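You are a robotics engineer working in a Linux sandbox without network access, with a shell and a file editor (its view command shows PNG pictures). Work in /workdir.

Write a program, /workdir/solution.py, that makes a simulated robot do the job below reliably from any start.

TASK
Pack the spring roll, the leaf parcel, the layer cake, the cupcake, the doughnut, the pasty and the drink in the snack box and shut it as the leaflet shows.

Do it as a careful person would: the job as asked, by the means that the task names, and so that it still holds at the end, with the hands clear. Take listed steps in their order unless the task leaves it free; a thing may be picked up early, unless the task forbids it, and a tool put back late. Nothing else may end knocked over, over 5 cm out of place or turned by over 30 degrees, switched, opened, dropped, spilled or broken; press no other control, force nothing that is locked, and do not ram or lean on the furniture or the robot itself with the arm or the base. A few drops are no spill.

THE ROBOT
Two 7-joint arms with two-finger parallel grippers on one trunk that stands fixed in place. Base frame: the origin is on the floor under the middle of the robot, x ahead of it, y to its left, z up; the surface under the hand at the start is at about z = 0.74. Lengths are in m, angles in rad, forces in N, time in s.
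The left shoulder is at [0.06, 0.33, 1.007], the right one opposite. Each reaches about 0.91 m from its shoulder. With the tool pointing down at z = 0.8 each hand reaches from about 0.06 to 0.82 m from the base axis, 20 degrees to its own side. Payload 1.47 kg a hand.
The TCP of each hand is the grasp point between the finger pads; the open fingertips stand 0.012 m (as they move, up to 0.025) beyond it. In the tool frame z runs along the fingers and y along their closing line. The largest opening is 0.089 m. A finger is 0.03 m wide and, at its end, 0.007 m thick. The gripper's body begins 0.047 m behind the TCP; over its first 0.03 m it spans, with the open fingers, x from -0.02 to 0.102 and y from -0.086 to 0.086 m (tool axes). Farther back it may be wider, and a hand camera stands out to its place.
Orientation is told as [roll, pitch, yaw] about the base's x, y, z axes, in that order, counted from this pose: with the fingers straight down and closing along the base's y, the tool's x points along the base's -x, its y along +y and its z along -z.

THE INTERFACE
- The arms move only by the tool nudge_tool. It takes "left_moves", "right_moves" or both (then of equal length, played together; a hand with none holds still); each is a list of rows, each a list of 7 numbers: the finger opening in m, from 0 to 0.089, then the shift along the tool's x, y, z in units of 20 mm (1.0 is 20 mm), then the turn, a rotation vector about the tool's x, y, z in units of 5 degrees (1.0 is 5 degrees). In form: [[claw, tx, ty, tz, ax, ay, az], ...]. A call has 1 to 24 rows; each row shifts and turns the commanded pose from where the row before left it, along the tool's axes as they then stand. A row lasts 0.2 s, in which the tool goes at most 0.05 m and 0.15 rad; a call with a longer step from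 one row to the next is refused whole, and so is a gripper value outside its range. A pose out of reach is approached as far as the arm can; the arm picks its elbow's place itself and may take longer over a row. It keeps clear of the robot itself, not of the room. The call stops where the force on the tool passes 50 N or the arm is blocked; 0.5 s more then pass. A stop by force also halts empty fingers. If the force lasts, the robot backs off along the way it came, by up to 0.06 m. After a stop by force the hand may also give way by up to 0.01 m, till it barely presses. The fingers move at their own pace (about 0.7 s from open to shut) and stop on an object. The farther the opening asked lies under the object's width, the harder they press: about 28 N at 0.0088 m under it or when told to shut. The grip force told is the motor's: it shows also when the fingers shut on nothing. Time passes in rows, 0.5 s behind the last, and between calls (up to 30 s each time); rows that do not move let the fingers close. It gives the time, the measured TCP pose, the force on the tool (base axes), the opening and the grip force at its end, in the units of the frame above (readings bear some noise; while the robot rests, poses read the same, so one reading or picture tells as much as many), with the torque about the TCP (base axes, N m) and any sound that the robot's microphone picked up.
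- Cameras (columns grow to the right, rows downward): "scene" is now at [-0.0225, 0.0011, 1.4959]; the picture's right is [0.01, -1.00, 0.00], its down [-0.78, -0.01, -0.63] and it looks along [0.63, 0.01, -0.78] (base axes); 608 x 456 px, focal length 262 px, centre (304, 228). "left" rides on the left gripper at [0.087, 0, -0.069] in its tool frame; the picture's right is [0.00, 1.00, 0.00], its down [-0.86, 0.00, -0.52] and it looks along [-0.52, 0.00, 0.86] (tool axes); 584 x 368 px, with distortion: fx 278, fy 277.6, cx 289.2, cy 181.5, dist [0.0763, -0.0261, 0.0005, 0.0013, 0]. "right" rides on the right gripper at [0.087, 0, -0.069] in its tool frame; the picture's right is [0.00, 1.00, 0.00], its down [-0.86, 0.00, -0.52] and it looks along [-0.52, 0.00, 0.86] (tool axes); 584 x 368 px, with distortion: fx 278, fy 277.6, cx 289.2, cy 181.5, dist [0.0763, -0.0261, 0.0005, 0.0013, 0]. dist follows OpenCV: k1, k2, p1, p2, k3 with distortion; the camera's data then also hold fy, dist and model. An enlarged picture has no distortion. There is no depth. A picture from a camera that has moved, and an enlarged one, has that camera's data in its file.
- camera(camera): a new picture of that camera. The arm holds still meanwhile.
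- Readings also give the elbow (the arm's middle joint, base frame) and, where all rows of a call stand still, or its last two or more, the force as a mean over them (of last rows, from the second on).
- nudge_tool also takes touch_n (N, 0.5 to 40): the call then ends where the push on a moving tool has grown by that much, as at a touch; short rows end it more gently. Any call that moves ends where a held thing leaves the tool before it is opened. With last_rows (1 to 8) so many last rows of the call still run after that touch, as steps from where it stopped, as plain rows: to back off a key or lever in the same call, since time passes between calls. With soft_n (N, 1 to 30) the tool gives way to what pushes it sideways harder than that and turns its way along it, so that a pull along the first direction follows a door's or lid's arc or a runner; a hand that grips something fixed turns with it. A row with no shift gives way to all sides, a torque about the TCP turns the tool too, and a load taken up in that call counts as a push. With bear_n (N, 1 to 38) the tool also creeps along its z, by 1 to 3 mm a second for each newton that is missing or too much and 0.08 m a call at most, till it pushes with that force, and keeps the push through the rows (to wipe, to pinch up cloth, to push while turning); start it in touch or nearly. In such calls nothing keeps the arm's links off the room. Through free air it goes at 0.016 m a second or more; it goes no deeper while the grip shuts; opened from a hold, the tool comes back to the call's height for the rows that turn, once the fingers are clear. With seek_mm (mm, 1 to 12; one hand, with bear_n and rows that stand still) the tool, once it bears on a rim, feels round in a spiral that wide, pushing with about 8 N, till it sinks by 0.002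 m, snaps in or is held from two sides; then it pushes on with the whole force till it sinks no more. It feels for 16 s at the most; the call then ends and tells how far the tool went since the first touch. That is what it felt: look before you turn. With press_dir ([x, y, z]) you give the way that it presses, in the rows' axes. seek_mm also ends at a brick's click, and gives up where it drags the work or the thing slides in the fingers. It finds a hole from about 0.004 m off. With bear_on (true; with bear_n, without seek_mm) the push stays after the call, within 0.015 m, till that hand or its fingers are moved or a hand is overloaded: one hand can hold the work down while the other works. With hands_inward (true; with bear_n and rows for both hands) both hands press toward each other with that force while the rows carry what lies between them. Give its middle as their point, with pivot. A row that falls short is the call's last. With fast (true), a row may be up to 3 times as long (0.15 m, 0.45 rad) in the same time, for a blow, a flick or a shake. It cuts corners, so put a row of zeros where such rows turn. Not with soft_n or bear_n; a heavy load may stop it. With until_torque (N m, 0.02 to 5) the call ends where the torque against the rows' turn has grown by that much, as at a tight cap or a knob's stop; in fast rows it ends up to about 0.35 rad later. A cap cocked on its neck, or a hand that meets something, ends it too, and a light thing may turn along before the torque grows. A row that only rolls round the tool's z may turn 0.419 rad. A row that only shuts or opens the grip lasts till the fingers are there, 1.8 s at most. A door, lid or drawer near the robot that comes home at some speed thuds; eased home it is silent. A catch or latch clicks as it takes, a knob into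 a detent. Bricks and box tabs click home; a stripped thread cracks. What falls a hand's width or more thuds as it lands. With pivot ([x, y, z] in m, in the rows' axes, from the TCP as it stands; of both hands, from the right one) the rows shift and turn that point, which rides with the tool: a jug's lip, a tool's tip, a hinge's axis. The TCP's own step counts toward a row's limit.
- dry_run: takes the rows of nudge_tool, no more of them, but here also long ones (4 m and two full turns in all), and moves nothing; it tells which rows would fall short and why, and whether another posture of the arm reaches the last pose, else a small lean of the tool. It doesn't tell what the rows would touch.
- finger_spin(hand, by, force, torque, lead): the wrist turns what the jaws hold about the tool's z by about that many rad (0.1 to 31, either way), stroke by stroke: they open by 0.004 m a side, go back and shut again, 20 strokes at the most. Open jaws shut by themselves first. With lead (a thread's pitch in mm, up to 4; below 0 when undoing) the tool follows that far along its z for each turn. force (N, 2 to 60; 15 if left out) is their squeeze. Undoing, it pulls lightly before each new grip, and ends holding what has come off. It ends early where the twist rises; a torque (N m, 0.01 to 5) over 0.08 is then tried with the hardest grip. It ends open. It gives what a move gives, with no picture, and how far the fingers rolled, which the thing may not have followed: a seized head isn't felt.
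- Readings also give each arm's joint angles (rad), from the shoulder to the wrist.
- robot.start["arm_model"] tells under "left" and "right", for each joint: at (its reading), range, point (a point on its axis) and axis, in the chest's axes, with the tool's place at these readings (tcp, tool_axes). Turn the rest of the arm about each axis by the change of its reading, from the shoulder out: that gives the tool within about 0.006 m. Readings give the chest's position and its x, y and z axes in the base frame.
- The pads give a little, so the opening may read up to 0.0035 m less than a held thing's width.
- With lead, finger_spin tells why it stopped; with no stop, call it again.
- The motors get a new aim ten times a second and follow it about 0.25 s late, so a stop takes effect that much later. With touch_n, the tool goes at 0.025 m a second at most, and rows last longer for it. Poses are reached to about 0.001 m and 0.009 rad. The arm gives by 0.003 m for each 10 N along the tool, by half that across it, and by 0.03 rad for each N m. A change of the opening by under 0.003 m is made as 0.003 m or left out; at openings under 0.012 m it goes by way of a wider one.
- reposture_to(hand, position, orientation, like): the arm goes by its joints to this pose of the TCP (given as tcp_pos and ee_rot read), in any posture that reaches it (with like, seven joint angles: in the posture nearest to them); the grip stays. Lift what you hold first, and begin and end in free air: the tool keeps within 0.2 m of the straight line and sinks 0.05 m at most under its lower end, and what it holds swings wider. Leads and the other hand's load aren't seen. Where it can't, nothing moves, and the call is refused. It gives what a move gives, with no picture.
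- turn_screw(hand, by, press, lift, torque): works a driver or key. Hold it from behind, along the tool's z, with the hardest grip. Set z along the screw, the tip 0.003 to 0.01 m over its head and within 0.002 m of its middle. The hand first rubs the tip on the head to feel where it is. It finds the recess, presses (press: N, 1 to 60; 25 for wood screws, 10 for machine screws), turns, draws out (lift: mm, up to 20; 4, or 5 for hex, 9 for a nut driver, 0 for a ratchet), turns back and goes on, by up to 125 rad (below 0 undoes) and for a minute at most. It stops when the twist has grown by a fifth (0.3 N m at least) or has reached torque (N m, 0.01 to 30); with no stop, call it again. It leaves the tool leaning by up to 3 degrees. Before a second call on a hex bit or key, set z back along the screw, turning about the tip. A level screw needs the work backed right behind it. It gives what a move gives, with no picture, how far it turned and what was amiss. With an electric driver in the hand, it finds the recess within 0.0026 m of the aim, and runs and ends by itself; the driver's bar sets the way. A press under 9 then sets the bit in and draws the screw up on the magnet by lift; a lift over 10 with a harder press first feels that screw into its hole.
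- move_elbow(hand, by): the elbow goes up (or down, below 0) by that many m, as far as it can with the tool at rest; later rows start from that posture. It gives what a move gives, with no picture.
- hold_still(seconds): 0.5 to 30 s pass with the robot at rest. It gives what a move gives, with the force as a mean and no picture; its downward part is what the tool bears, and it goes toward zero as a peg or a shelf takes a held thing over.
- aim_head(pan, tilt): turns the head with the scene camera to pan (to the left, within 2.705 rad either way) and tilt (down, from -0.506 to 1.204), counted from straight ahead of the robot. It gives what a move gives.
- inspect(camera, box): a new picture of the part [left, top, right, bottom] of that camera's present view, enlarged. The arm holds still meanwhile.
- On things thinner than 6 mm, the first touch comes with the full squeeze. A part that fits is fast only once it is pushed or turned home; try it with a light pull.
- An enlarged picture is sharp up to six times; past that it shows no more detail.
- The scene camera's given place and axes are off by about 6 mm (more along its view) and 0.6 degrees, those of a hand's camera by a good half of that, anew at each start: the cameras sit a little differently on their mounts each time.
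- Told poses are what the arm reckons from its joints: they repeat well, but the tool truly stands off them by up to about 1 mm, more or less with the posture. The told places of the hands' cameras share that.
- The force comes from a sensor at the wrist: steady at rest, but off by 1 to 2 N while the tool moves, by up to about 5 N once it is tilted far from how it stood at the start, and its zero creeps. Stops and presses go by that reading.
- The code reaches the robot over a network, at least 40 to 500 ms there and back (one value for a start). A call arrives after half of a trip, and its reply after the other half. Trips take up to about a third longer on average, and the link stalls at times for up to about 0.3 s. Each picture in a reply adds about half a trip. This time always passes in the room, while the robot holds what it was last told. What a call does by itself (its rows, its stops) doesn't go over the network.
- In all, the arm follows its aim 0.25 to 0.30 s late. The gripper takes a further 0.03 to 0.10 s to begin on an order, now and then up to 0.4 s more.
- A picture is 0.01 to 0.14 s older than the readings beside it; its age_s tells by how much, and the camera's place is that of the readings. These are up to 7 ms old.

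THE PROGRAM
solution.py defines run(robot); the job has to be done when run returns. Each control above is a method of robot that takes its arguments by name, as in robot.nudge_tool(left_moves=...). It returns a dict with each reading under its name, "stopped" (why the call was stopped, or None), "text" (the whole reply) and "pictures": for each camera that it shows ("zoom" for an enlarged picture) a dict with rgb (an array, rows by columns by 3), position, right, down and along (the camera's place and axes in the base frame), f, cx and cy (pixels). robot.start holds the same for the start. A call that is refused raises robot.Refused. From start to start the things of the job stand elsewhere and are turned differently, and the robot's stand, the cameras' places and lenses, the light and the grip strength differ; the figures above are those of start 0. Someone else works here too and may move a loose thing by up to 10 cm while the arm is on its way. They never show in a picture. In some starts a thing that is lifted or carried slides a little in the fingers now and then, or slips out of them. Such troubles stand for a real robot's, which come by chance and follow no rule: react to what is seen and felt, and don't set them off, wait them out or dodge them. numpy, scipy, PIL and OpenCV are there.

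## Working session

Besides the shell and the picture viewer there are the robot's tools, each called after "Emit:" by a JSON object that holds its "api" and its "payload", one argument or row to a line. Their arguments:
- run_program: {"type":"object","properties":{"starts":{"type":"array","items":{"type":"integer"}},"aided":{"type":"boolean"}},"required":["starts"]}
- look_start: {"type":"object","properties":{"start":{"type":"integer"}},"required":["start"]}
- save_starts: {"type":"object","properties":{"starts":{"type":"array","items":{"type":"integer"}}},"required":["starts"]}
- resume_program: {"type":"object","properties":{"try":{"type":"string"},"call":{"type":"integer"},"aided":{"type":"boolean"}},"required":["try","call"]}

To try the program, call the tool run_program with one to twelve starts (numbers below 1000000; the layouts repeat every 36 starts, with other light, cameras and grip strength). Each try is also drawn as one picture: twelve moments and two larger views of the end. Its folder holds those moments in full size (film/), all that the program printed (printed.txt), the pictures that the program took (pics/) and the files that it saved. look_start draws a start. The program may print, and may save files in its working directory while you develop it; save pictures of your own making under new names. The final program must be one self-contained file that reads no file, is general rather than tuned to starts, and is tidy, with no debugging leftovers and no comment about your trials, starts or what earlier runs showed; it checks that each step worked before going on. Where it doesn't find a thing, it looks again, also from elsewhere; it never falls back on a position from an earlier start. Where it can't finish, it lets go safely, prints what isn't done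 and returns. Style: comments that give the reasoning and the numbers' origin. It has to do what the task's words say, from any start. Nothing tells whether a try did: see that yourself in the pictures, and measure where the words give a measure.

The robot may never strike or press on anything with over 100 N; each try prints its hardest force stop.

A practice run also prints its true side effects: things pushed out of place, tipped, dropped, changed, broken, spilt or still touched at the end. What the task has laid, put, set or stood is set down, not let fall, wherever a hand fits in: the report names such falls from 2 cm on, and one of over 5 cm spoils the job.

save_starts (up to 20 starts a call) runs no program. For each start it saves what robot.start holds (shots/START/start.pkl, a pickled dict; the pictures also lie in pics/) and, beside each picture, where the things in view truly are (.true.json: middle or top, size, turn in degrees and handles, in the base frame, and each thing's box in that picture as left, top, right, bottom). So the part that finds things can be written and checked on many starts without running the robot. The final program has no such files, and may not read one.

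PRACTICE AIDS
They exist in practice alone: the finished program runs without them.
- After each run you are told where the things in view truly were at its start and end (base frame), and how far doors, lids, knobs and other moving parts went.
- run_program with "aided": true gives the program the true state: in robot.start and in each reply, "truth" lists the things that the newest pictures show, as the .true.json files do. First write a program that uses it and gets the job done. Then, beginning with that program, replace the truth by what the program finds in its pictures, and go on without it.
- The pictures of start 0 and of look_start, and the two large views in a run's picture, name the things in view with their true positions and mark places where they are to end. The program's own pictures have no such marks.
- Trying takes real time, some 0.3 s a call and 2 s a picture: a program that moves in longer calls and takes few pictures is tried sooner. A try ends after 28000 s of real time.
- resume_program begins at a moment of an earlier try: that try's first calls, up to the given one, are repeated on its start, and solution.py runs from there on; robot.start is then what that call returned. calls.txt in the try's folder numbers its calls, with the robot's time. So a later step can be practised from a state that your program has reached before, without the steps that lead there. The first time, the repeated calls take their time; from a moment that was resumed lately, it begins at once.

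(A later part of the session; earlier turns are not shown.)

```bash
cd /workdir/dev; cat p6_pack.py
```

```text
# ---------------------------------------------------------------- the job

class Hands:
    """Moves that the packing and the shutting share."""

    def __init__(self, rig, eyes):
        self.rig, self.eyes, self.scene, self.plan = rig, eyes, eyes.scene, Planner(rig)

    def go(self, hand, ways, balls, slabs, costs=0.0, load=np.zeros((0, 4)), work=(), least=.001):
        """Takes the hand to the first pose of the cheapest of the ways that it can follow; gives its number, or None.
        work: more slabs, which the ways themselves may touch."""
        postures, strain = self.plan.postures(hand, ways, balls, slabs, least)
        costs = costs + strain + .1 * np.abs(postures - self.rig.joints(hand)).max(1)
        moving = np.r_[hand_balls(self.rig.gap[hand]), load]
        for best in np.argsort(costs)[:3]:
            if np.isfinite(costs[best]) and self.plan.travel(hand, postures[best], ways[best, 0], moving, [*slabs, *work]):
                return best
        return None

    def face(self, hand, point, far, yaws=range(0, 360, 30)):
        """Aims the hand's camera at the point from about so far off, with the box not in between, if it can."""
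        choices = np.array(list(product(yaws, (0, -20, 15), (1, .8, 1.2))))
        poses = np.array([shift(*point) @ turn(z=yaw * DEG) @ turn(y=pitch * DEG) @ DOWN
                          @ shift(*-CAMERA[:3, 3] - share * far * CAMERA[:3, 2]) for yaw, pitch, share in choices])
        sight = point + np.linspace(.1, 1, 60)[:, None] * ((poses @ CAMERA)[:, None, :3, 3] - point)
        costs = np.where(clearance(self.scene.lid() + self.scene.tray(), sight, 0) > .008, 0, np.inf)
        costs += np.abs(choices[:, 1]) / 100 + np.abs(choices[:, 2] - 1)
        wide = hand_balls(self.rig.gap[hand]) + [0, 0, 0, .025]
        return self.go(hand, poses[:, None], wide, self.scene.slabs(), costs) is not None

    def withdraw(self, hand):
        """Draws the hand back to its own side, over the table's near edge."""
        x, y, _ = self.rig.pose(hand)[:3, 3]
        if x < .36 and SIDE[hand] * y > .31:
            return
        poses = np.array([shift(.33, SIDE[hand] * y, 1.02) @ turn(z=yaw * DEG) @ DOWN
                          for y in (.36, .32) for yaw in range(0, 360, 45)])
        if self.go(hand, poses[:, None], hand_balls(self.rig.gap[hand]), self.scene.slabs()) is None:
            raise Stuck(f"the {hand} arm finds no way back")

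    def make_way(self, hand):
        self.withdraw(OTHER[hand])

    def slide_box(self, place):
        """Pinches the top of a side wall (these are double, and stiff lengthwise) and slides the box to place."""
        rig, scene, gap = self.rig, self.scene, .035

        def way(hold):
            return [shift(z=.07) @ scene.box @ hold] + [blend(scene.box, place, s) @ hold for s in (0, .5, 1)]

        holds = np.array([shift(-.025, side * .103, RIM - .02) @ turn(y=pitch * DEG) @ DOWN @ shift(z=-tip_depth(0))
                          for side in (1, -1) for pitch in (0, -10)])
        ways, balls, slabs = np.array([way(hold) for hold in holds]), hand_balls(gap), scene.room() + scene.food_slabs()
        across = {hand: .3 * (holds[:, 1, 3] * SIDE[hand] < 0) for hand in HANDS}
        hand = min(HANDS, key=lambda h: (self.plan.postures(h, ways, balls, slabs)[1] + across[h]).min())
        self.make_way(hand)
        rig.fingers(**{hand: gap})
        best = self.go(hand, ways, balls, slabs, across[hand], work=scene.tray() + scene.lid())
        if best is None:
            raise Stuck("no hand gets to the box's side")
        before = scene.box
        self.eyes.look(hand)
        if apart(before, scene.box) > .02:
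            return
        over, at, _, there = way(holds[best])
        rig.glide(hand, over)
        if rig.glide(hand, at, .02):
            rig.fingers(**{hand: 0})
            if .003 < rig.now[hand + "_width"] < .012:  # the wall reads 0.007
                rig.glide(hand, there, .01)
                scene.move_box(rig.aim[hand] @ inverse(holds[best]))
            rig.fingers(**{hand: gap})
        rig.glide(hand, shift(z=.07) @ rig.aim[hand])
        self.eyes.look(hand)


Grip = namedtuple("Grip", "pose yaw width skew gap cost")


def grips(food):
    """Ways to hold a food: the tool's pose in its axes, the width between the fingers, the angle by which they turn it
    as they close, their opening on the way down, and how ill the grip suits."""
    if food.length == food.width:
        choices = [(yaw, 0, 0, 0, food.width) for yaw in range(0, 360, 15)]
    else:  # across it: in its middle or a little short of that, with a sideways lean, or askew; else by its ends
        choices = [(yaw, *way, food.width) for yaw in (0, 180) for way in
                   [(0, 0, 0), (0, .009, 0)] + [(roll, 0, 0) for roll in (-10, 10, -18, 18)] + [(0, 0, skew) for skew in (-20, 20, -35, 35)]]
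        choices += [(yaw, 0, 0, 0, food.length) for yaw in (90, 270)]
    for (yaw, roll, short, skew, width), pitch in product(choices, (0, -10, 10, -20, 20, -30, 30, -40, 40, -52, 52)):
        T = turn(z=yaw * DEG) @ shift(-short) @ turn(y=pitch * DEG) @ turn(x=roll * DEG) @ DOWN
        # The pads' middle line goes through the food's middle, and their lowest corner is at the height of tips.
        tips = (.003 if roll else food.tips) + .016 * abs(np.sin(pitch * DEG)) + (width / 2 + .012) * abs(T[2, 1])
        pads = (tips + food.height) / 2
        T[:3, 3] += [0, 0, pads] + T[:3, 2] * ((tips - pads) / T[2, 2] - tip_depth(width))
        gap = min(width + .022 + .0005 * abs(skew), .089)  # the pads' corners take 0.7 mm a degree
        kind = "lean" if roll else "ends" if width > food.width else "plain"
        yield Grip(T, yaw * DEG, width, skew * DEG, gap, abs(pitch) / 50 + (abs(pitch) > 45) + (roll / 12) ** 2 + 20 * short
                   + abs(skew) / 15 + 2 * (kind == "ends") + 4 * (kind == food.shuns))


def righting_grips(food, pose):
    """Ways to hold a toppled food, by the ends of the line that it has rolled about. pitch counts from the food's own
    top: up to 52 degrees the hand can then set it upright, and from farther round at least on its side."""
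    yaws = range(0, 360, 30) if upside_down(pose) else [90]
    for yaw, pitch, about in product(yaws, (32, 42, 52, 70, 90, 135), (180, 0)):
        T = shift(z=(food.tips + food.height) / 2) @ turn(z=yaw * DEG) @ turn(y=pitch * DEG) @ turn(z=about * DEG) @ DOWN
        cost = .5 + abs(pitch - 42) / 40 + 2 * (pitch > 52) + .5 * (about == 0)  # else the camera looks from low down
        yield Grip(T @ shift(z=.005 - tip_depth(food.length)), yaw * DEG, food.length, 0, min(food.length + .022, .089), cost)


Option = namedtuple("Option", "cost hand grip straight")  # straight: it can go into the box as it is held
LOOSE = .008    # the fingers' opening beyond the food's width on letting go
BRUSH = -.004   # a pushing hand may brush the card, which gives
HOVER = .095    # how high over its place a food travels: the rim and a finger's width


def holding(grip):
    """The hand both as it holds and as it lets go."""
    return np.r_[hand_balls(grip.width), hand_balls(min(grip.width + LOOSE, .089))]


def pick_way(food, grip):
    tool = food @ turn(z=grip.skew) @ grip.pose
    return [tool @ shift(z=-.08), tool @ shift(z=-.035), tool, shift(z=.03) @ tool]


def put_way(tool):
    return [shift(z=HOVER) @ tool, shift(z=HOVER / 2) @ tool, tool]


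def off_walls(food, pose, place):
    """The nearest place (box axes) at which a food, turned like pose, leaves 7 mm for the flap and the wings."""
    reach = np.abs(pose[:2, :2]) @ [food.length / 2 - food.corner, food.width / 2 - food.corner] + food.corner
    return np.clip(place, reach - [BACK - .008, .093], [BACK, .093] - reach)


class Packer(Hands):
    def __init__(self, rig, eyes):
        super().__init__(rig, eyes)
        self.seen = ()        # the foods in the last picture of the box
        self.least = .001     # the clearance that a pick needs
        self.unseen = None    # where the last pick lost sight of its food
        self.slips = dict.fromkeys(FOODS, 0)

    # -- looking round

    def survey(self):
        """Measures the box and the leaflet from near by, and finds the foods."""
        scene = self.scene
        self.make_way("right")
        if self.face("right", apply(scene.box, [(.01, 0, RIM)])[0], .26, yaws=(0, 30, -30)):
            self.eyes.look("right")
        scene.bench = scene.box
        for far in (.45, .35):
            if scene.leaflet is None and self.face("right", apply(scene.bench, [(.17, -.27, .03)])[0], far, yaws=(0, 20, -20)):
                self.eyes.find_leaflet("right")
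        if self.face("left", apply(scene.bench, [(.12, .18, 0)])[0], .4):
            self.eyes.look("left")
        self.search(*FOODS)

    def search(self, *names):
        """Looks from more and more places until these foods are found: behind the box, in it, and round it;
        then from the far side of each, for one that has toppled away from the robot."""
        places = [self.scene.box @ shift(*place) for place in ((.2, .06), (.2, -.1), (-.01, 0))]
        places += [self.scene.bench @ shift(u, v) for u in (-.18, .05, .25) for v in (-.25, 0, .25)]
        for yaws, place in product((range(-90, 91, 30), range(120, 241, 30)), [None] + places):
            if all(name in self.scene.foods for name in names):
                return
            if place is None:
                for hand in HANDS:
                    self.withdraw(hand)
                self.eyes.look("scene")
                continue
            for hand in sorted(HANDS, key=lambda h: -SIDE[h] * place[1, 3]):
                self.make_way(hand)
                if self.face(hand, place[:3, 3] + [0, 0, .02], .3, yaws):
                    self.eyes.look(hand)
                    break

    def confirm(self, names, seen=()):
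        """Looks into the box from the front and the sides until these foods have shown; those that don't are forgotten."""
        missing = set(names) - set(seen)
        for hand, yaws in (("right", (0, 30)), ("left", (-60, -90)), ("right", (60, 90))):
            if missing:
                print('   confirm', missing)  #D
                self.make_way(hand)
                if self.face(hand, apply(self.scene.box, [(-.01, 0, .06)])[0], .22, yaws):
                    missing -= self.eyes.look(hand)
        for name in missing:
            self.scene.forget(name)

    # -- choosing

    @staticmethod
    def spot(scene, name):
        """The free place nearest to the food's own where an upright hand can set it down in the box, and the room
        that it leaves all round, up to 3 mm."""
        food = FOODS[name]
        grip = next(grips(food))
        near = np.add(food.spots[0], sorted(product(np.arange(-12, 13) * .003, repeat=2), key=np.linalg.norm))
        places = np.array([scene.box @ shift(u, v, FLOOR) for u, v in off_walls(food, np.eye(4), near)])
        hand, load = holding(grip), food_balls(food, np.eye(4))
        room = np.minimum(clearance(scene.slabs(name), apply(places @ grip.pose, hand[:, :3]), hand[:, 3]),
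                          clearance(scene.tray() + scene.food_slabs(name), apply(places, load[:, :3]), load[:, 3]))
        room = np.minimum(room, .003)
        return places[room.argmax()], room.max()

    def options(self, scene, name, among=None):
        """All ways to take the food, the best first."""
        slabs, (spot, room), found = scene.slabs(name), self.spot(scene, name), []
        food, pose = FOODS[name], scene.foods[name]
        among = among or list(product(HANDS, grips(food) if upright(pose) else righting_grips(food, pose)))
        for hand, gap in sorted({(hand, grip.gap) for hand, grip in among}):
            some = [grip for h, grip in among if (h, grip.gap) == (hand, gap)]
            ways = np.array([pick_way(pose, grip) for grip in some])
            picks = self.plan.postures(hand, ways, hand_balls(gap), slabs, self.least)
            some = [(q, cost + grip.cost, grip) for q, cost, grip in zip(*picks, some) if np.isfinite(cost)]
            if some:
                ways = np.array([put_way(spot @ turn(z=-grip.yaw) @ grip.pose) for *_, grip in some])
                for (q, cost, grip), end, put in zip(some, *self.plan.postures(hand, ways, holding(some[0][2]), slabs, room - .002)):
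                    straight = np.isfinite(put) and grip.cost < .4
                    found.append(Option(cost + (.05 * np.abs(end - q).max() if straight else 1.3), hand, grip, straight))
        return sorted(found, key=lambda option: option.cost)

    def room_for(self, name, worst, least):
        """Where the lid keeps the hand off a food: a place for the box, at least so far off, that costs less than worst,
        the slabs that the box sweeps on its way, and the foods in that way."""
        scene = self.scene
        boxless = scene.with_box(shift(z=-1) @ scene.box)
        among = [(option.hand, option.grip) for option in self.options(boxless, name)[:40]]
        loose = {other: food_balls(FOODS[other], pose) for other, pose in scene.foods.items() if scene.in_box(other) is None}
        places = []
        for du, dv in product(np.arange(0, -.21, -.04), np.arange(-.12, .13, .04)):
            place = scene.bench @ shift(du, dv)
            swept = [slab(blend(scene.box, place, s), (-BACK, -.106, 0), (BACK, .106, RIM)) for s in np.linspace(0, 1, 9)]
            blocking = [other for other, b in loose.items()
                        if clearance(swept[1:], b[:, :3], b[:, 3]) < min(.012, clearance(swept[:1], b[:, :3], b[:, 3]))]
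            wing = apply(place, [(BACK, -.16, RIM + .06), (BACK, -.16, RIM + .12)])
            # Nearer than 0.39, or in front of a shoulder, the wrist can't stand as the packing needs it.
            if place[0, 3] > .39 and abs(place[1, 3]) < .19 and apart(place, scene.box) > least \
                    and name not in blocking and clearance(scene.room(), wing, 0) > .02:
                places.append((.7 + 4 * apart(place, scene.box) + 1.2 * len(blocking), place, swept, blocking))
        best = None
        for cost, place, swept, blocking in sorted(places, key=lambda p: p[0]):
            if among and cost + .7 < worst:
                options = self.options(scene.with_box(place), name, among)
                if options and cost + options[0].cost < worst and all(self.options(scene, other) for other in blocking):
                    worst, best = cost + options[0].cost, (place, swept, blocking)
        return best

    # -- doing

    def reach(self, name, options):
        """Takes an open hand over the food by one of the best options; gives that, or None."""
        for option in options[:1] + options[2:9:3]:
            gap = option.grip.gap
            self.make_way(option.hand)
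            self.rig.fingers(**{option.hand: gap})
            way = np.array([pick_way(self.scene.foods[name], option.grip)])
            if self.go(option.hand, way, hand_balls(gap), self.scene.slabs(name), work=self.scene.food_slabs(), least=self.least) is not None:
< truncated lines 263-297 >
...  break
            if stage == 0:
                top = way[0]
                rig.glide(hand, top)
                rig.glide(hand, way[1], .02)
            elif stage == 1:
                if not rig.glide(hand, way[2], touch_n=4):
                    break
            elif self.squeeze(hand, name, grip):
                # The fingers centre it and set it square; along the pads it stays where it was seen.
                low, along = rig.aim[hand], np.array([np.cos(grip.yaw), np.sin(grip.yaw), 0])
                off = along @ ((inverse(food @ turn(z=grip.skew)) @ low)[:3, 3] - grip.pose[:3, 3])
                grip = grip._replace(pose=shift(*off * along) @ grip.pose)
                rig.glide(hand, shift(z=.03) @ low, .015)
                sag = self.eyes.sag(hand, name, grip.pose)
                if sag is not None and sag < .007:
                    if scene.in_box(name) is not None:
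                        rig.glide(hand, shift(z=HOVER) @ low)
                    return grip
                print('   on lifting', sag)  #D
                self.slips[name] += 1
                if sag is not None:  # it hangs by its top edge, and is better taken anew
                    rig.glide(hand, shift(z=sag - .002) @ low, .003, touch_n=2)
                    scene.foods[name] = food @ turn(z=grip.skew)
        rig.fingers(**{hand: gap})
        rig.glide(hand, top)
        if name not in self.eyes.look(hand):
            scene.forget(name)
        self.unseen = None if seen else before
        return None

    def put(self, name, hand, grip, places, costs=0.0, least=.001):
        """Carries the food to the best of places(), and sets it down there. Tells whether the hand is free again."""
        rig, scene = self.rig, self.scene
        load = food_balls(FOODS[name], inverse(grip.pose))
        for _ in range(4):
            ways = np.array([put_way(place @ grip.pose) for place in places()])
            best = self.go(hand, ways, holding(grip), scene.slabs(name), costs, load, least=least)
            sag = self.eyes.sag(hand, name, grip.pose)
            if sag is None:
                print('   lost on the way')  #D
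                return True
            if best is None or apart(ways[best, 2], places()[best] @ grip.pose) > .02:
                continue
            place = places()[best]
            tool = shift(z=sag) @ place @ grip.pose
            rig.glide(hand, shift(z=HOVER) @ tool)
            if rig.glide(hand, shift(z=.012) @ tool, touch_n=4):
                rig.glide(hand, shift(z=-.002 - sag / 2) @ tool, .003, touch_n=2)
            down = rig.aim[hand][2, 3] - tool[2, 3] < .015  # stopped higher up, it would stand on another food or fall
            if sag > .004 or rig.aim[hand][2, 3] - tool[2, 3] > .004: print('   sag', sag, 'over', (rig.aim[hand][2, 3] - tool[2, 3]).round(3))  #D
            if down:
                rig.fingers(**{hand: min(grip.width + LOOSE, .089)})
                scene.foods[name] = place
            rig.glide(hand, shift(z=HOVER) @ tool)
            if down:
                self.seen = self.eyes.look(hand)
                return True
        return False

    def set_aside(self, name, hand, grip, keep_free=()):
        """Sets the food down on the open table, where an upright hand can take it."""
        scene = self.scene
        spots = np.array([shift(x, y, TABLE) for x in np.arange(.32, .63, .05) for y in np.arange(-.35, .36, .05)])
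        slabs = scene.slabs(name)[1:] + list(keep_free)
        room = clearance(slabs, spots[:, None, :3, 3] + [[0, 0, .03], [0, 0, .12]], np.array([.04, .07]))
        room[(inverse(scene.bench) @ spots)[:, 0, 3] < -.29] = 0  # the table's edge is 0.365 from where the box stood
        room[np.abs((inverse(scene.box) @ spots)[:, :2, 3]).max(1) < .11] = 0
        costs = np.linalg.norm(spots[:, :2, 3] - [.42, .1 * SIDE[hand]], axis=1) * 3 + .02 / np.clip(room, 1e-4, .06)
        some = np.argsort(costs)[:10]
        toppled = not upright(scene.foods[name])
        lying = rests(name)[:2 if toppled else 1]  # on its side again, if it can't be righted in one go
        choices = list(product(some, range(0, 360, 30), lying))
        places = [spots[i] @ turn(z=yaw * DEG) @ rest @ turn(z=np.pi / 2 - grip.yaw) for i, yaw, rest in choices]
        costs = np.array([costs[i] + 6 * (not upright(rest)) for i, _, rest in choices])
        # In righting, a pad's corner may meet the table some mm before the food does.
        if not self.put(name, hand, grip, lambda: places, costs, -.006 if toppled else .001):
            raise Stuck(f"there's no way to a place for the {name}")

    def push_ways(self, name, goal):
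        """The opening, the tool's ways (over it, behind it, at the goal, backed off) and their costs for a push over
        the box's floor. The edges of two fingers keep a round food on course, and set a long one square."""
        box, food, start = self.scene.box, FOODS[name], self.scene.in_box(name)
        course = np.arctan2(*np.subtract(goal, start[:2, 3])[::-1])
        yaw, gap = course - wrap(course, 90 * DEG) * 2 / 3, .026
        first = last = np.sqrt(food.width ** 2 - gap ** 2) / 2  # from the food's middle back to the fingers
        # The hand leans toward the robot to stay off the lid.
        choices = [(about, share * lean, lean, 0) for about, share, lean in product((0, 180), (0, 1), (0, 7, 12, 17, 28, 32))]
        if food.length > food.width:
            yaw, gap = course - wrap(course, 90 * DEG), .016
            skew = heading(start) - yaw
            first = (food.length * abs(np.cos(skew)) + food.width * abs(np.sin(skew))) / 2
            last = (food.length if abs(np.cos(skew)) > .7 else food.width) / 2
            if abs(np.sin(yaw)) > .7:  # in the box's front the hand only fits with a finger's back ahead, rolled off the wall
                choices += [(about, 0, 0, roll) for about in (90, 270) for roll in (6, 12)]
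        ahead, balls = np.array([np.cos(yaw), np.sin(yaw)]), hand_balls(gap)

        def tool(place, behind, about, lean, roll=0):
            T = shift(*place - (behind + (gap / 2 + .0115 if about % 180 else .016)) * ahead) @ turn(y=-lean * DEG) \
                @ turn(x=roll * DEG * ahead[1]) @ turn(z=yaw + about * DEG) @ DOWN @ shift(z=-tip_depth(gap))
            return box @ shift(z=FLOOR + .006 - (apply(T, balls[:, :3])[:, 2] - balls[:, 3]).min()) @ T

        ways = [[shift(z=HOVER) @ tool(start[:2, 3], first, about, early), tool(start[:2, 3], first + .005, about, early),
                 tool(goal, last, about, lean, roll), tool(goal, last + .005, about, lean, roll)]
                for about, early, lean, roll in choices]
        return gap, np.array(ways), np.array(choices)[:, 2] / 100

    def enter(self, name, gap, ways, costs):
        """Takes the handier hand, with this opening, to the start of one of the ways into the box; gives both."""
        rig, balls, slabs = self.rig, hand_balls(gap), self.scene.slabs(name)
        totals = {hand: (self.plan.postures(hand, ways, balls, slabs, BRUSH)[1] + costs).min()
                  + .5 * (apart(rig.pose(hand), ways[0, 0]) > .15) for hand in HANDS}
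        hand = min(totals, key=totals.get)
        if np.isfinite(totals[hand]):
            self.make_way(hand)
            rig.fingers(**{hand: gap})
            best = self.go(hand, ways, balls, slabs, costs, least=BRUSH)
            if best is not None:
                return hand, ways[best]
        print('  no push', name)  #D
        return None, None

    def leave(self, hand, name, place):
        """Takes the hand out of the box, and looks whether the food did get to this place."""
        pose = self.scene.in_box(name)
        self.scene.foods[name] = self.scene.box @ shift(*place - pose[:2, 3]) @ pose
        self.rig.glide(hand, shift(z=HOVER) @ self.rig.aim[hand])
        self.seen = self.eyes.look(hand)

    def push(self, name, goal):
        rig, (hand, way) = self.rig, self.enter(name, *self.push_ways(name, goal))
        if hand:
            _, behind, there, off = way
            done = rig.glide(hand, behind, touch_n=4) and rig.glide(hand, there, .007)
            if done:
                rig.glide(hand, off)
            self.leave(hand, name, goal if done else self.scene.in_box(name)[:2, 3])
        return bool(hand)

    def drag(self, name, goal):
        """Where no finger fits behind a food, the shut fingers draw it along by its top; 1.3 N on it is enough."""
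        rig, box, start = self.rig, self.scene.box, self.scene.in_box(name)[:2, 3]
        end = goal + .002 * (goal - start) / np.linalg.norm(goal - start)  # the first 2 mm only shear it
        choices = np.array(list(product(range(0, 360, 90), (0, 15, 30))))
        ways = np.array([[box @ shift(*place, FLOOR + FOODS[name].height + up) @ turn(y=-lean * DEG) @ turn(z=yaw * DEG)
                          @ DOWN @ shift(z=-tip_depth(0)) for place, up in ((start, .07), (start, 0), (end, 0))]
                         for yaw, lean in choices])
        hand, way = self.enter(name, 0, ways, choices[:, 1] / 30)
        if hand:
            rig.glide(hand, shift(z=.03) @ way[1])
            idle = rig.bears(hand)
            rig.glide(hand, way[1], .002, touch_n=2)
            for _ in range(12):  # so light a force can only be read at rest
                if rig.bears(hand) > idle + 1.3:
                    break
                rig.glide(hand, shift(z=-.0007) @ rig.aim[hand])
            print('  drag', name, ((goal - start) * 1e3).round(), (rig.aim[hand] - way[1])[2, 3].round(4), round(rig.bears(hand) - idle, 1))  #D
            rig.glide(hand, shift(*(way[2] - way[1])[:3, 3]) @ rig.aim[hand], .004)
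            self.leave(hand, name, goal)
        return bool(hand)

    def stow(self, name):
        """Takes a food that lies in the box to its own place, by way of those of its spots that lie ahead of it."""
        tell(self, name, 'set')  #D
        food, pose = FOODS[name], self.scene.in_box(name)
        nearest = np.linalg.norm(food.spots - pose[:2, 3], axis=1).argmin()
        for spot in food.spots[max(nearest, 1):] or food.spots:
            for _ in range(2):
                pose = self.scene.in_box(name)
                if pose is None:
                    return
                goal = off_walls(food, pose, spot)
                if np.linalg.norm(pose[:2, 3] - goal) < .008:
                    break
                if not (len(food.spots) > 1 and self.push(name, goal) or self.drag(name, goal)):
                    break
                tell(self, name, 'pushed')  #D

    def astray(self, name):
        """Whether a food in the box lies toppled, crosswise, or far from where it is meant to."""
        food, pose = FOODS[name], self.scene.in_box(name)
        places = np.array([(inverse(self.scene.box) @ self.spot(self.scene, name)[0])[:2, 3], *food.spots])
        return np.linalg.norm(places - pose[:2, 3], axis=1).min() > .025 or not upright(pose) \
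            or food.length > food.width and abs(wrap(heading(pose), np.pi)) > 25 * DEG

    def pack(self, name):
        scene, cramped, misses = self.scene, False, 0
        self.least, self.unseen = .001, None
        for attempt in range(12):
            self.search(name)
            if name not in scene.foods:
                raise Stuck(f"the {name} can't be found")
            inside = scene.in_box(name) is not None
            if inside and not (attempt < 8 and self.astray(name) and self.options(scene, name)):
                tell(self, name, 'set') if len(FOODS[name].spots) == 1 else 0  #D
                return self.stow(name) if len(FOODS[name].spots) > 1 else None
            for other in FOODS:
                if other != name and scene.in_box(other) is not None and self.spot(scene, name)[1] < 0:
                    self.stow(other)
            options = [] if cramped else self.options(scene, name)
            cost = options[0].cost if options else np.inf
            room = self.room_for(name, cost, .06 if cramped else .02) if cost > 2.8 and not inside else None
            taken, keep_free = name, ()
            if room:
                place, keep_free, blocking = room
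                print(name, 'room', (inverse(scene.bench) @ place)[:2, 3].round(2), blocking)  #D
                if not blocking:
                    self.slide_box(place)
                    cramped = False
                    continue
                taken, options = blocking[0], self.options(scene, blocking[0])
            option = self.reach(taken, options[misses // 3 * 4:] or options)  # after three misses, other grips
            cramped = option is None and bool(options) and not cramped
            if option is None:  # next, with the box elsewhere, or so close by things that the hand may brush them
                print('   no route')  #D
                self.least = max(self.least - .003, -.008)
                continue
            _, hand, grip, straight = option
            print(taken[:5], hand[0], '%.1f %.1f' % (option.cost, grip.cost), 'ok' if straight else 'aside\n', *(['room %.0f' % (self.spot(scene, name)[1] * 1000)] if self.spot(scene, name)[1] < .003 else []), end='')  #D
            grip = self.pick(taken, hand, grip)
            if grip is None:
                misses += 1
                continue
            if straight and taken == name and self.put(name, hand, grip, lambda: [self.spot(scene, name)[0] @ turn(z=-grip.yaw)],
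                                                       least=self.spot(scene, name)[1] - .006):
                if scene.in_box(name) is not None:
                    self.confirm([name], self.seen)
            else:
                self.set_aside(taken, hand, grip, keep_free)
        raise Stuck(f"the {name} didn't get into the box")

    def clear_slots(self):
        """The flap and the wings reach nearly to the floor, so no food may lie against the front or a side."""
        for name in [*FOODS] * 2:
            pose = self.scene.in_box(name)
            if pose is not None:
                goal = off_walls(FOODS[name], pose, pose[:2, 3])
                if np.linalg.norm(goal - pose[:2, 3]) > .003:
                    self.drag(name, goal)

    def pack_all(self):
        """Packs them in their order, brings the box back to where it stood, and sees that they are all in it."""
        scene = self.scene
        for _ in range(3):
            for name in FOODS:
                if scene.in_box(name) is None:
                    self.pack(name)
            self.confirm(FOODS, self.seen)
            self.clear_slots()
            for _ in range(3):
                if apart(scene.box, scene.bench) > .02 or abs(heading(inverse(scene.bench) @ scene.box)) > 8 * DEG:
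                    self.slide_box(scene.bench)
            if all(scene.in_box(name) is not None for name in FOODS):
                return
        raise Stuck("not all the food stays in the box")
```

```bash
cd /workdir/dev; cat p5_eyes.py p5a_food.py
```

```text
FINGER_EDGES = outline(*both_sides(  # the open fingertips as the hand's camera sees them, in tool axes
    [(.016, .0514, -.001), (.016, .0514, .0105), (.016, .0464, .0105)], [(.013, .0444, .0105), (-.012, .0444, .0105)],
    [(-.014, .0444, .008), (-.014, .0444, -.025)]), spacing=.0015)


def camera_mount(picture):
    """How a hand's camera sits off its told pose, from where it sees its own open fingers."""
    view = View(picture)
    edges = apply(inverse(CAMERA), FINGER_EDGES.reshape(-1, 3)).reshape(-1, 2, 3)
    return inverse(fit_edges(view, edges, view.told, [.012, .012, .012, 0, 0, .001], .002, .0001)[0]) @ view.told


def fit_box(view, guess, slabs):
    """The open box's pose within a centimetre of the guess, and its score; None if too little of it is in view."""
    there = Scene(guess)
    pieces = SHARP_EDGES[view.shows(apply(guess, SHARP_EDGES.mean(1))[None], there.tray() + there.lid() + slabs, short=.015)[0]]
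    if len(pieces) >= 50:  # fewer, and they may all run one way
        return fit_edges(view, pieces, guess, [.009, .009, 0, 0, 0, .05], .003, stay=.6 / len(pieces) / .004 ** 2)


class Eyes:
    """Takes the pictures, and keeps the scene up to date with them."""

    def __init__(self, rig):
        self.rig, pictures = rig, rig.now["pictures"]
        self.mount = {"scene": np.eye(4), **{hand: camera_mount(pictures[hand]) for hand in HANDS}}
        self.scene = Scene(self.first_sight(View(pictures["scene"])))
        top = apply(self.scene.bench, np.dstack([*np.mgrid[-.34:.3:.005, -.5:.38:.005], np.zeros((128, 176))]))
        views = {camera: View(pictures[camera], mount) for camera, mount in self.mount.items()}
        self.table = {camera: np.median(view.sample(tints(view), top)[view.shows(top, [])], 0) for camera, view in views.items()}
        for camera, view in views.items():
            self.read(camera, view)

    def view(self, camera):
        return View(self.rig.call("camera", camera=camera)["pictures"][camera], self.mount[camera])

    def first_sight(self, view):
        """Seeks the box all over the table in front; if it doesn't show, the hands rise and part."""
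        for spread in (.3, .4, None):
            box, score = fit_edges(view, BOX_EDGES, shift(.56, 0, TABLE), [.2, .26, 0, 0, 0, .15], .012)
            if score > .32:  # the box gives about 0.5, anything else 0.2
                return box
            if spread is None:
                raise Stuck("the box can't be found")
            for hand in HANDS:
                self.rig.glide(hand, shift(*self.rig.aim[hand][:2, 3], 1.1) @ DOWN)
                self.rig.glide(hand, shift(.35, SIDE[hand] * spread, 1.1) @ DOWN)
            view = self.view("scene")

    def robot_slabs(self, camera):
        """The parts of the robot that may stand in this camera's view."""
        slabs = []
        for hand in HANDS:
            tool, gap = self.rig.pose(hand), self.rig.gap[hand]
            slabs += finger_slabs(tool, gap)
            if hand != camera:
                centres, radii = self.rig.arm[hand].shape(self.rig.joints(hand), hand_balls(gap)[-6:])
                slabs += [slab(shift(*c), [-r] * 3, [r] * 3, r) for c, r in zip(centres, radii * 1.1)]
        return slabs

    @staticmethod
    def differs(view, old, new):
        """Whether a new sighting says more than the old. A camera errs by up to 3 % of its distance, and by 2 cm
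        where it looks down by less than 30 degrees."""
        distance, height = apart(view.pose, new), (view.pose - new)[2, 3]
        return apart(old, new) >= max(.04 * (distance - .25), .025 * (height < distance / 2))

    def find_box(self, view, hiding):
        """Tells whether the picture agrees with where the box is now taken to be."""
        scene, hiding = self.scene, hiding + self.scene.food_slabs()
        here = fit_box(view, scene.box, hiding)
        if here is None:
            return True
        away = fit_box(view, fit_edges(view, BOX_EDGES, scene.box, [.12, .12, 0, 0, 0, .15], .012, .003)[0], hiding)
        box, score = away if away and away[1] > here[1] + .08 else here
        if score > .42 and self.differs(view, scene.box, box):
            scene.move_box(box)
        return score > .35

    def find_leaflet(self, camera):
        view = self.view(camera)
        pose, score = fit_edges(view, LEAFLET_EDGES, self.scene.bench @ shift(.19, -.33), [.09, .11, 0, 0, 0, .22], .012)
        print('leaflet', (inverse(self.scene.bench) @ pose)[:2, 3].round(3), round(heading(pose) / DEG, 1), round(score, 2))  #D
        if score > .2:
            self.scene.leaflet = pose
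        self.read(camera, view)

    def resting(self, x, y):
        """A pose on the table, or on the box's floor."""
        u, v = (inverse(self.scene.box) @ [x, y, 0, 1])[:2]
        return shift(x, y, TABLE + FLOOR * (abs(u) < BACK and abs(v) < .1))

    def patches(self, view, masks, name, rest):
        """Poses under the three largest patches of the food's colour that could be it, by their size and place."""
        food, (_, _, stats, centres) = FOODS[name], cv2.connectedComponentsWithStats(np.uint8(colour_of(masks, name, rest)))
        points = view.on_level(centres, TABLE + colour_hull(name, rest)[:, 2].mean())
        size = stats[:, cv2.CC_STAT_AREA] * np.square(points - view.pose[:3, 3]).sum(1) / view.K[0, 0] ** 2
        u, v, _ = apply(inverse(self.scene.bench), points).T
        likely = (size > .15 * food.length * food.width) & (u > -.36) & (u < .45) & (v > -.56) & (v < .4)
        return [self.resting(*points[i, :2]) for i in np.argsort(-size) if i > 0 and likely[i]][:3]

    def seek(self, view, masks, name, slabs):
        """Sightings of the food on each patch of its colour, in each way that it may lie."""
        old = self.scene.foods.get(name)
        for rest in rests(name)[:None if name in self.scene.lost else 1]:
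            level = upright(rest) or upside_down(rest)
            turns = [0] if looks_round(name, rest) else np.array([0, 45, -45, 90] if level else [0, 35, -35, 70, -70]) * DEG
            for place in self.patches(view, masks, name, rest):
                if old is not None and apart(old, place) > .14:  # no one moves it by more than 0.1
                    continue
                # On its side, its coloured end has to face the camera. Where both ways fit, upright is likelier.
                facing = (view.pose - place)[:3, 3] / apart(view.pose, place) * (-1 if shows_dough(name, rest) else 1)
                yaw = np.arctan2(facing[0], -facing[1]) if not level else 0 if old is None else heading(old)
                sight = fit_food(view, masks, name, place @ turn(z=yaw) @ rest, slabs, turns)
                if level or facing @ sight.pose[:3, 2] > .3:
                    yield sight._replace(match=sight.match - .03 * (not upright(rest)))

    def read(self, camera, view, held=None):
        """Books what the picture shows; gives the names of the foods in it. The one in the hand is left out."""
        scene, hiding = self.scene, self.robot_slabs(camera)
        if not any(scene.folds) and not self.find_box(view, hiding) and camera != "scene":
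            self.find_box(self.view("scene"), self.robot_slabs("scene"))
        hiding += scene.room()[2:] + scene.tray() + scene.lid()
        masks, seen, clear_sights = colour_masks(view, self.table[camera]), set(), []
        for name in (name for name in LOOKS if name != held):
            old, slabs = scene.foods.get(name), hiding + scene.food_slabs(name)
            sights = [] if old is None else [fit_food(view, masks, name, old, slabs)]
            if sights and sights[0].match > .6 and sights[0].share > .25 and apart(old, sights[0].pose) < .01:
                seen.add(name)
            else:
                sights = list(self.seek(view, masks, name, slabs))
            for sight in sights: self.log(name, 'old' if name in seen else 'new', sight, view)  #D
            # A food matches its outline by 0.8 or more unless it is far off; glow and shadow by 0.65 at most.
            clear_sights += [(name, sight) for sight in sights if sight.match > .72 and sight.share > .6]
        booked = {}
        for name, sight in sorted(clear_sights, key=lambda item: -item[1].match):
            if name not in booked and all(apart(sight.pose, pose) > .022 for pose in booked.values()):
                booked[name] = sight.pose
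                if name not in scene.foods or self.differs(view, scene.foods[name], sight.pose):
                    scene.foods[name] = sight.pose
        return seen | set(booked)

    def look(self, camera):
        return self.read(camera, self.view(camera))

    def sag(self, hand, name, pose):
        """How far the food has slid down in the fingers; None if it has left them. pose: the tool's, in its axes."""
        view, held, drops = self.view(hand), self.rig.aim[hand] @ inverse(pose), np.arange(16) * .002
        masks, fingers = colour_masks(view, self.table[hand]), finger_slabs(self.rig.aim[hand], self.rig.gap[hand])
        matches = [fit_food(view, masks, name, shift(z=-drop) @ held, fingers, ()).match for drop in drops]
        self.matches = matches  #D
        # Where the picture leaves it open, the lesser slide counts; where it shows nothing, the fingers' force.
        drop = drops[np.argmax(matches - 2 * drops)] if max(matches) > .5 else 0.0
        if (max(matches) <= .5 or drop > .016) and self.rig.empty(hand):
            self.scene.forget(name)
            self.read(hand, view)
            return None
        self.scene.foods[name] = shift(z=-drop) @ held
        self.read(hand, view, name)
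        return drop

    def sees_shut(self, hand):
        view = self.view(hand)
        self.scene.move_box(fit_edges(view, np.concatenate(SHUT_SIGNS), self.scene.box, [.04, .02, 0, 0, 0, .08], .004)[0])
        print('shut', *['%.2f' % edge_score(view, sign, self.scene.box[None], .001)[0] for sign in SHUT_SIGNS])  #D
        return min(edge_score(view, sign, self.scene.box[None], .001)[0] for sign in SHUT_SIGNS) > .35

    def log(self, *a): pass  #D


# ---------------------------------------------------------------- finding the food
# A tint is (log red / green, log blue / green), counted from the table's own, which takes the camera's colour cast
# out. From light to shade each surface moves along a line of tints; these were read off close pictures.
# profile: of the part that has the colour, (height, how far it lies inside the food's outline) in mm.

Look = namedtuple("Look", "tints profile")
PLAIN = (-.03, .08), (.13, -.27)  # the table and the card
LOOKS = {  # the surest colours first
    "leaf parcel": Look(((-.35, -.45), (-.62, -.92)), ((2, 3), (7, 1.5), (17, 1), (21, 2.5), (24, 7))),
    "drink": Look(((-.3, .35), (-.9, .6)), ((40, 4),)),
    "layer cake": Look(((.7, .13), (1.25, .2)), ((23, 1),)),
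    "spring roll": Look(((.29, -.58), (.45, -.8)), ((2, 4), (11, 1), (21, 3), (24, 9))),
    "pasty": Look(((.13, -.48), (.26, -.85)), ((7, 2), (14, 8), (21, 12))),
    "cupcake": Look(((.2, .18), (.42, .22)), ((22, 1), (32, 3), (39, 11))),
    "doughnut": Look(((.14, .02), (.5, -.3)), ((11, 1.5), (15, 2), (19, 5.5))),
}
GRID = np.stack(np.meshgrid(*[np.arange(-64, 65) * .001] * 2), -1)  # the patch that a food is measured on

Sighting = namedtuple("Sighting", "pose match share")  # how well outline and colour agree; how much of it is in view


def tints(view):
    logs = np.log(cv2.GaussianBlur(view.rgb.astype(np.float32), (0, 0), 1) + 2)
    return logs[..., ::2] - logs[..., 1:2]


def colour_masks(view, table):
    """For each food, the pixels whose tint is nearest to its line, without specks, thin fringes and holes."""
    tint, distances = tints(view) - np.float32(table), []
    for a, b in np.float32([look.tints for look in LOOKS.values()] + [PLAIN]):
        along = np.clip((tint - a) @ (b - a) / ((b - a) @ (b - a)), 0, 1)
        distances.append(cv2.magnitude(*cv2.split(tint - a - along[..., None] * (b - a))))
    nearest, masks = np.argmin(distances, 0), {}
    cake, cupcake, doughnut = (list(LOOKS).index(name) for name in ("layer cake", "cupcake", "doughnut"))
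    nearest[(view.rgb.max(2) < 12) & (nearest != doughnut)] = len(LOOKS)  # only its chocolate is ever nearly black
    # Glare pales the cake's top to the cupcake's pink. Yet at a like brightness it has only half the blue to its red.
    _, pink = cv2.connectedComponents(cv2.morphologyEx(np.uint8(nearest == cupcake), cv2.MORPH_OPEN, np.ones((3, 3))))
    border = .015 + tint[..., 0] * (.18 + view.rgb[..., 0] / 800)
    nearest[(pink > 0) & (np.bincount(pink.ravel(), (tint[..., 1] - border).ravel()) < 0)[pink]] = cake
    for number, name in enumerate(LOOKS):
        mask = cv2.morphologyEx(np.uint8(nearest == number), cv2.MORPH_OPEN, np.ones((3, 3)))
        masks[name] = np.zeros(mask.shape, np.float32)
        for blob in cv2.findContours(mask, cv2.RETR_EXTERNAL, cv2.CHAIN_APPROX_SIMPLE)[0]:
            cv2.fillConvexPoly(masks[name], cv2.convexHull(blob), 1)
    return masks


def shows_dough(name, pose):
    """A toppled doughnut is told by its underside, which has the colours of the roll and the pasty."""
    return name == "doughnut" and not upright(pose)


def colour_hull(name, pose):
    """Points round the part of a food at this pose that has the colour."""
    food, angles = FOODS[name], (np.arange(32) + .5) * np.pi / 16
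    out = np.c_[np.cos(angles), np.sin(angles)]
    core = np.sign(out) * (food.length / 2 - food.corner, food.width / 2 - food.corner)
    points = np.concatenate([np.c_[core + (food.corner - inset) * out, np.full(len(out), height)]
                             for height, inset in np.divide(LOOKS[name].profile, 1000)])
    if shows_dough(name, pose):
        points[:, 2] = food.height - points[:, 2]
    return apply(pose, points)


def colour_of(masks, name, pose):
    return np.maximum(masks["spring roll"], masks["pasty"]) if shows_dough(name, pose) else masks[name]


def looks_round(name, pose):
    return FOODS[name].length == FOODS[name].width and (upright(pose) or upside_down(pose))


def outside(points, corners):
    """How far the points lie outside the convex figure round the corners."""
    figure = corners[cv2.convexHull(np.float32(corners), returnPoints=False)[:, 0]]
    normals = (np.roll(figure, -1, 0) - figure)[:, ::-1] * [1, -1]
    return ((points @ normals.T - (figure * normals).sum(1)) / np.linalg.norm(normals, axis=1)).max(-1)


def fit_food(view, masks, name, guess, slabs, headings=(0,)):
    """Lays the food's outline on the rim of its colour, near the pose guess. Where the rim runs along something
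    that may hide the food, it isn't used; what the rest leaves open stays as guessed. headings: the turns
    from the guess to begin at; with none, the guess is only judged."""
    hull, mask = colour_hull(name, guess), colour_of(masks, name, guess)
    middle = hull.mean(0)
    patch, eye = middle + np.dstack([GRID, np.zeros(GRID.shape[:2])]), view.pose[:3, 3] - middle
    clear = view.shows(patch, slabs, grow=.002)
    colour = np.uint8(view.sample(mask, patch) > .5)
    if name == "drink":  # a lamp mirrored in its foil may cut the blue in two, by a stripe a centimetre wide
        colour = cv2.morphologyEx(colour, cv2.MORPH_CLOSE, np.ones((17, 17)))
    count, blobs, stats, _ = cv2.connectedComponentsWithStats(colour & clear)
    if count < 2:
        return Sighting(guess, 0, 0)
    colour = blobs == 1 + stats[1:, cv2.CC_STAT_AREA].argmax()
    clear &= colour | (view.sample(sum(masks.values()) - mask, patch) < .1)
    rim = colour & (cv2.erode(np.uint8(colour), None) == 0) & (cv2.erode(np.uint8(clear), np.ones((5, 5)), borderValue=0) > 0)

    def move(place):
        return shift(*place[:2]) @ turn(z=place[2])

    def figure(place):
        """The hull as the camera sees it against the patch."""
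        rays = apply(move(place), hull - middle) - eye
        return eye[:2] - rays[:, :2] * eye[2] / np.minimum(rays[:, 2:], -1e-3)

    def errors(place, start):
        return np.r_[outside(GRID[rim], figure(place)), (place - start) * [.2, .2, 1 if looks_round(name, guess) else .005]] / .001

    starts = [np.r_[GRID[colour].mean(0) * (len(headings) > 1), angle] for angle in headings]
    fits = [least_squares(errors, start, args=[start], loss="soft_l1", x_scale=[1, 1, 30], xtol=1e-3, max_nfev=20)
            for start in starts]
    place = min(fits, key=lambda fit: fit.cost).x if fits else np.zeros(3)
    shape = outside(GRID, figure(place)) < 0
    return Sighting(shift(*middle) @ move(place) @ shift(*-middle) @ guess,
                    (shape & colour).sum() / max(((shape & clear) | colour).sum(), 1), (shape & clear).sum() / max(shape.sum(), 1))


def finger_slabs(tool, gap):
    """The pads, and the links that stand out behind them."""
    return [slab(tool @ turn(z=angle), (-.016, gap / 2 + .002, -.09), (.016, gap / 2 + wide, tip_depth(gap) - back))
            for angle in (0, np.pi) for wide, back in ((.008, 0), (.018, .016), (.04, .05))]
```

```bash
cd /workdir/dev; sed -n 250,302p p6_pack.py
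```

```text
                    worst, best = cost + options[0].cost, (place, swept, blocking)
        return best

    # -- doing

    def reach(self, name, options):
        """Takes an open hand over the food by one of the best options; gives that, or None."""
        for option in options[:1] + options[2:9:3]:
            gap = option.grip.gap
            self.make_way(option.hand)
            self.rig.fingers(**{option.hand: gap})
            way = np.array([pick_way(self.scene.foods[name], option.grip)])
            if self.go(option.hand, way, hand_balls(gap), self.scene.slabs(name), work=self.scene.food_slabs(), least=self.least) is not None:
                return option
        return None

    def squeeze(self, hand, name, grip):
        """Closes in the least steps that the fingers take, as a fast closing dents, until they press on the food.
        One that has slipped out on lifting is held a step or two firmer."""
        width = grip.width
        for opening in np.arange(width + .009, grip.gap - .012, .006)[::-1] if grip.skew else ():
            self.rig.fingers(**{hand: opening})
        for more in (0, .0009, .0018, .003, .005, .007)[min(self.slips[name], 2):]:
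            gap = width - FOODS[name].squeeze - more
            for opening in np.arange(gap, width - more + FINGER_STEP, FINGER_STEP)[::-1]:
                self.rig.fingers(**{hand: opening})
            f0 = self.rig.now[hand + '_finger_force']  #D
            if self.rig.grips(hand):
                if more or f0 > 4 and name != 'drink': print('   gap %.1f w %.1f' % (gap * 1000, self.rig.now[hand + '_width'] * 1000), f0, self.rig.now[hand + '_finger_force'])  #D
                return True
        return False

    def pick(self, name, hand, grip):
        """From over the food, goes down in two steps with a look before each and after them, as it may be moved
        meanwhile; then lifts it. Gives the grip as it turned out, or None with the hand back up and empty."""
        rig, scene = self.rig, self.scene
        gap, top = rig.gap[hand], rig.aim[hand]
        dazzled = self.unseen is not None and apart(self.unseen, scene.foods[name]) < .006  # it was there after all
        for stage, leeway in enumerate((.025, .012, .008)):
            before, seen = scene.foods[name], name in self.eyes.look(hand)
            food = scene.foods[name]
            if not (seen or dazzled) or apart(before, food) > leeway or np.linalg.norm(rotvec(inverse(before) @ food)) > 20 * leeway:
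                print('   moved at stage', stage, seen, apart(before, food).round(3))  #D
                break
            way = np.array(pick_way(food, grip))
            if stage < 2 and not self.plan.open_to(hand, way, hand_balls(gap), scene.slabs(name), self.least - .003):
                print('   blocked at stage', stage)  #D
                break
            if stage == 0:
                top = way[0]
                rig.glide(hand, top)
                rig.glide(hand, way[1], .02)
            elif stage == 1:
```

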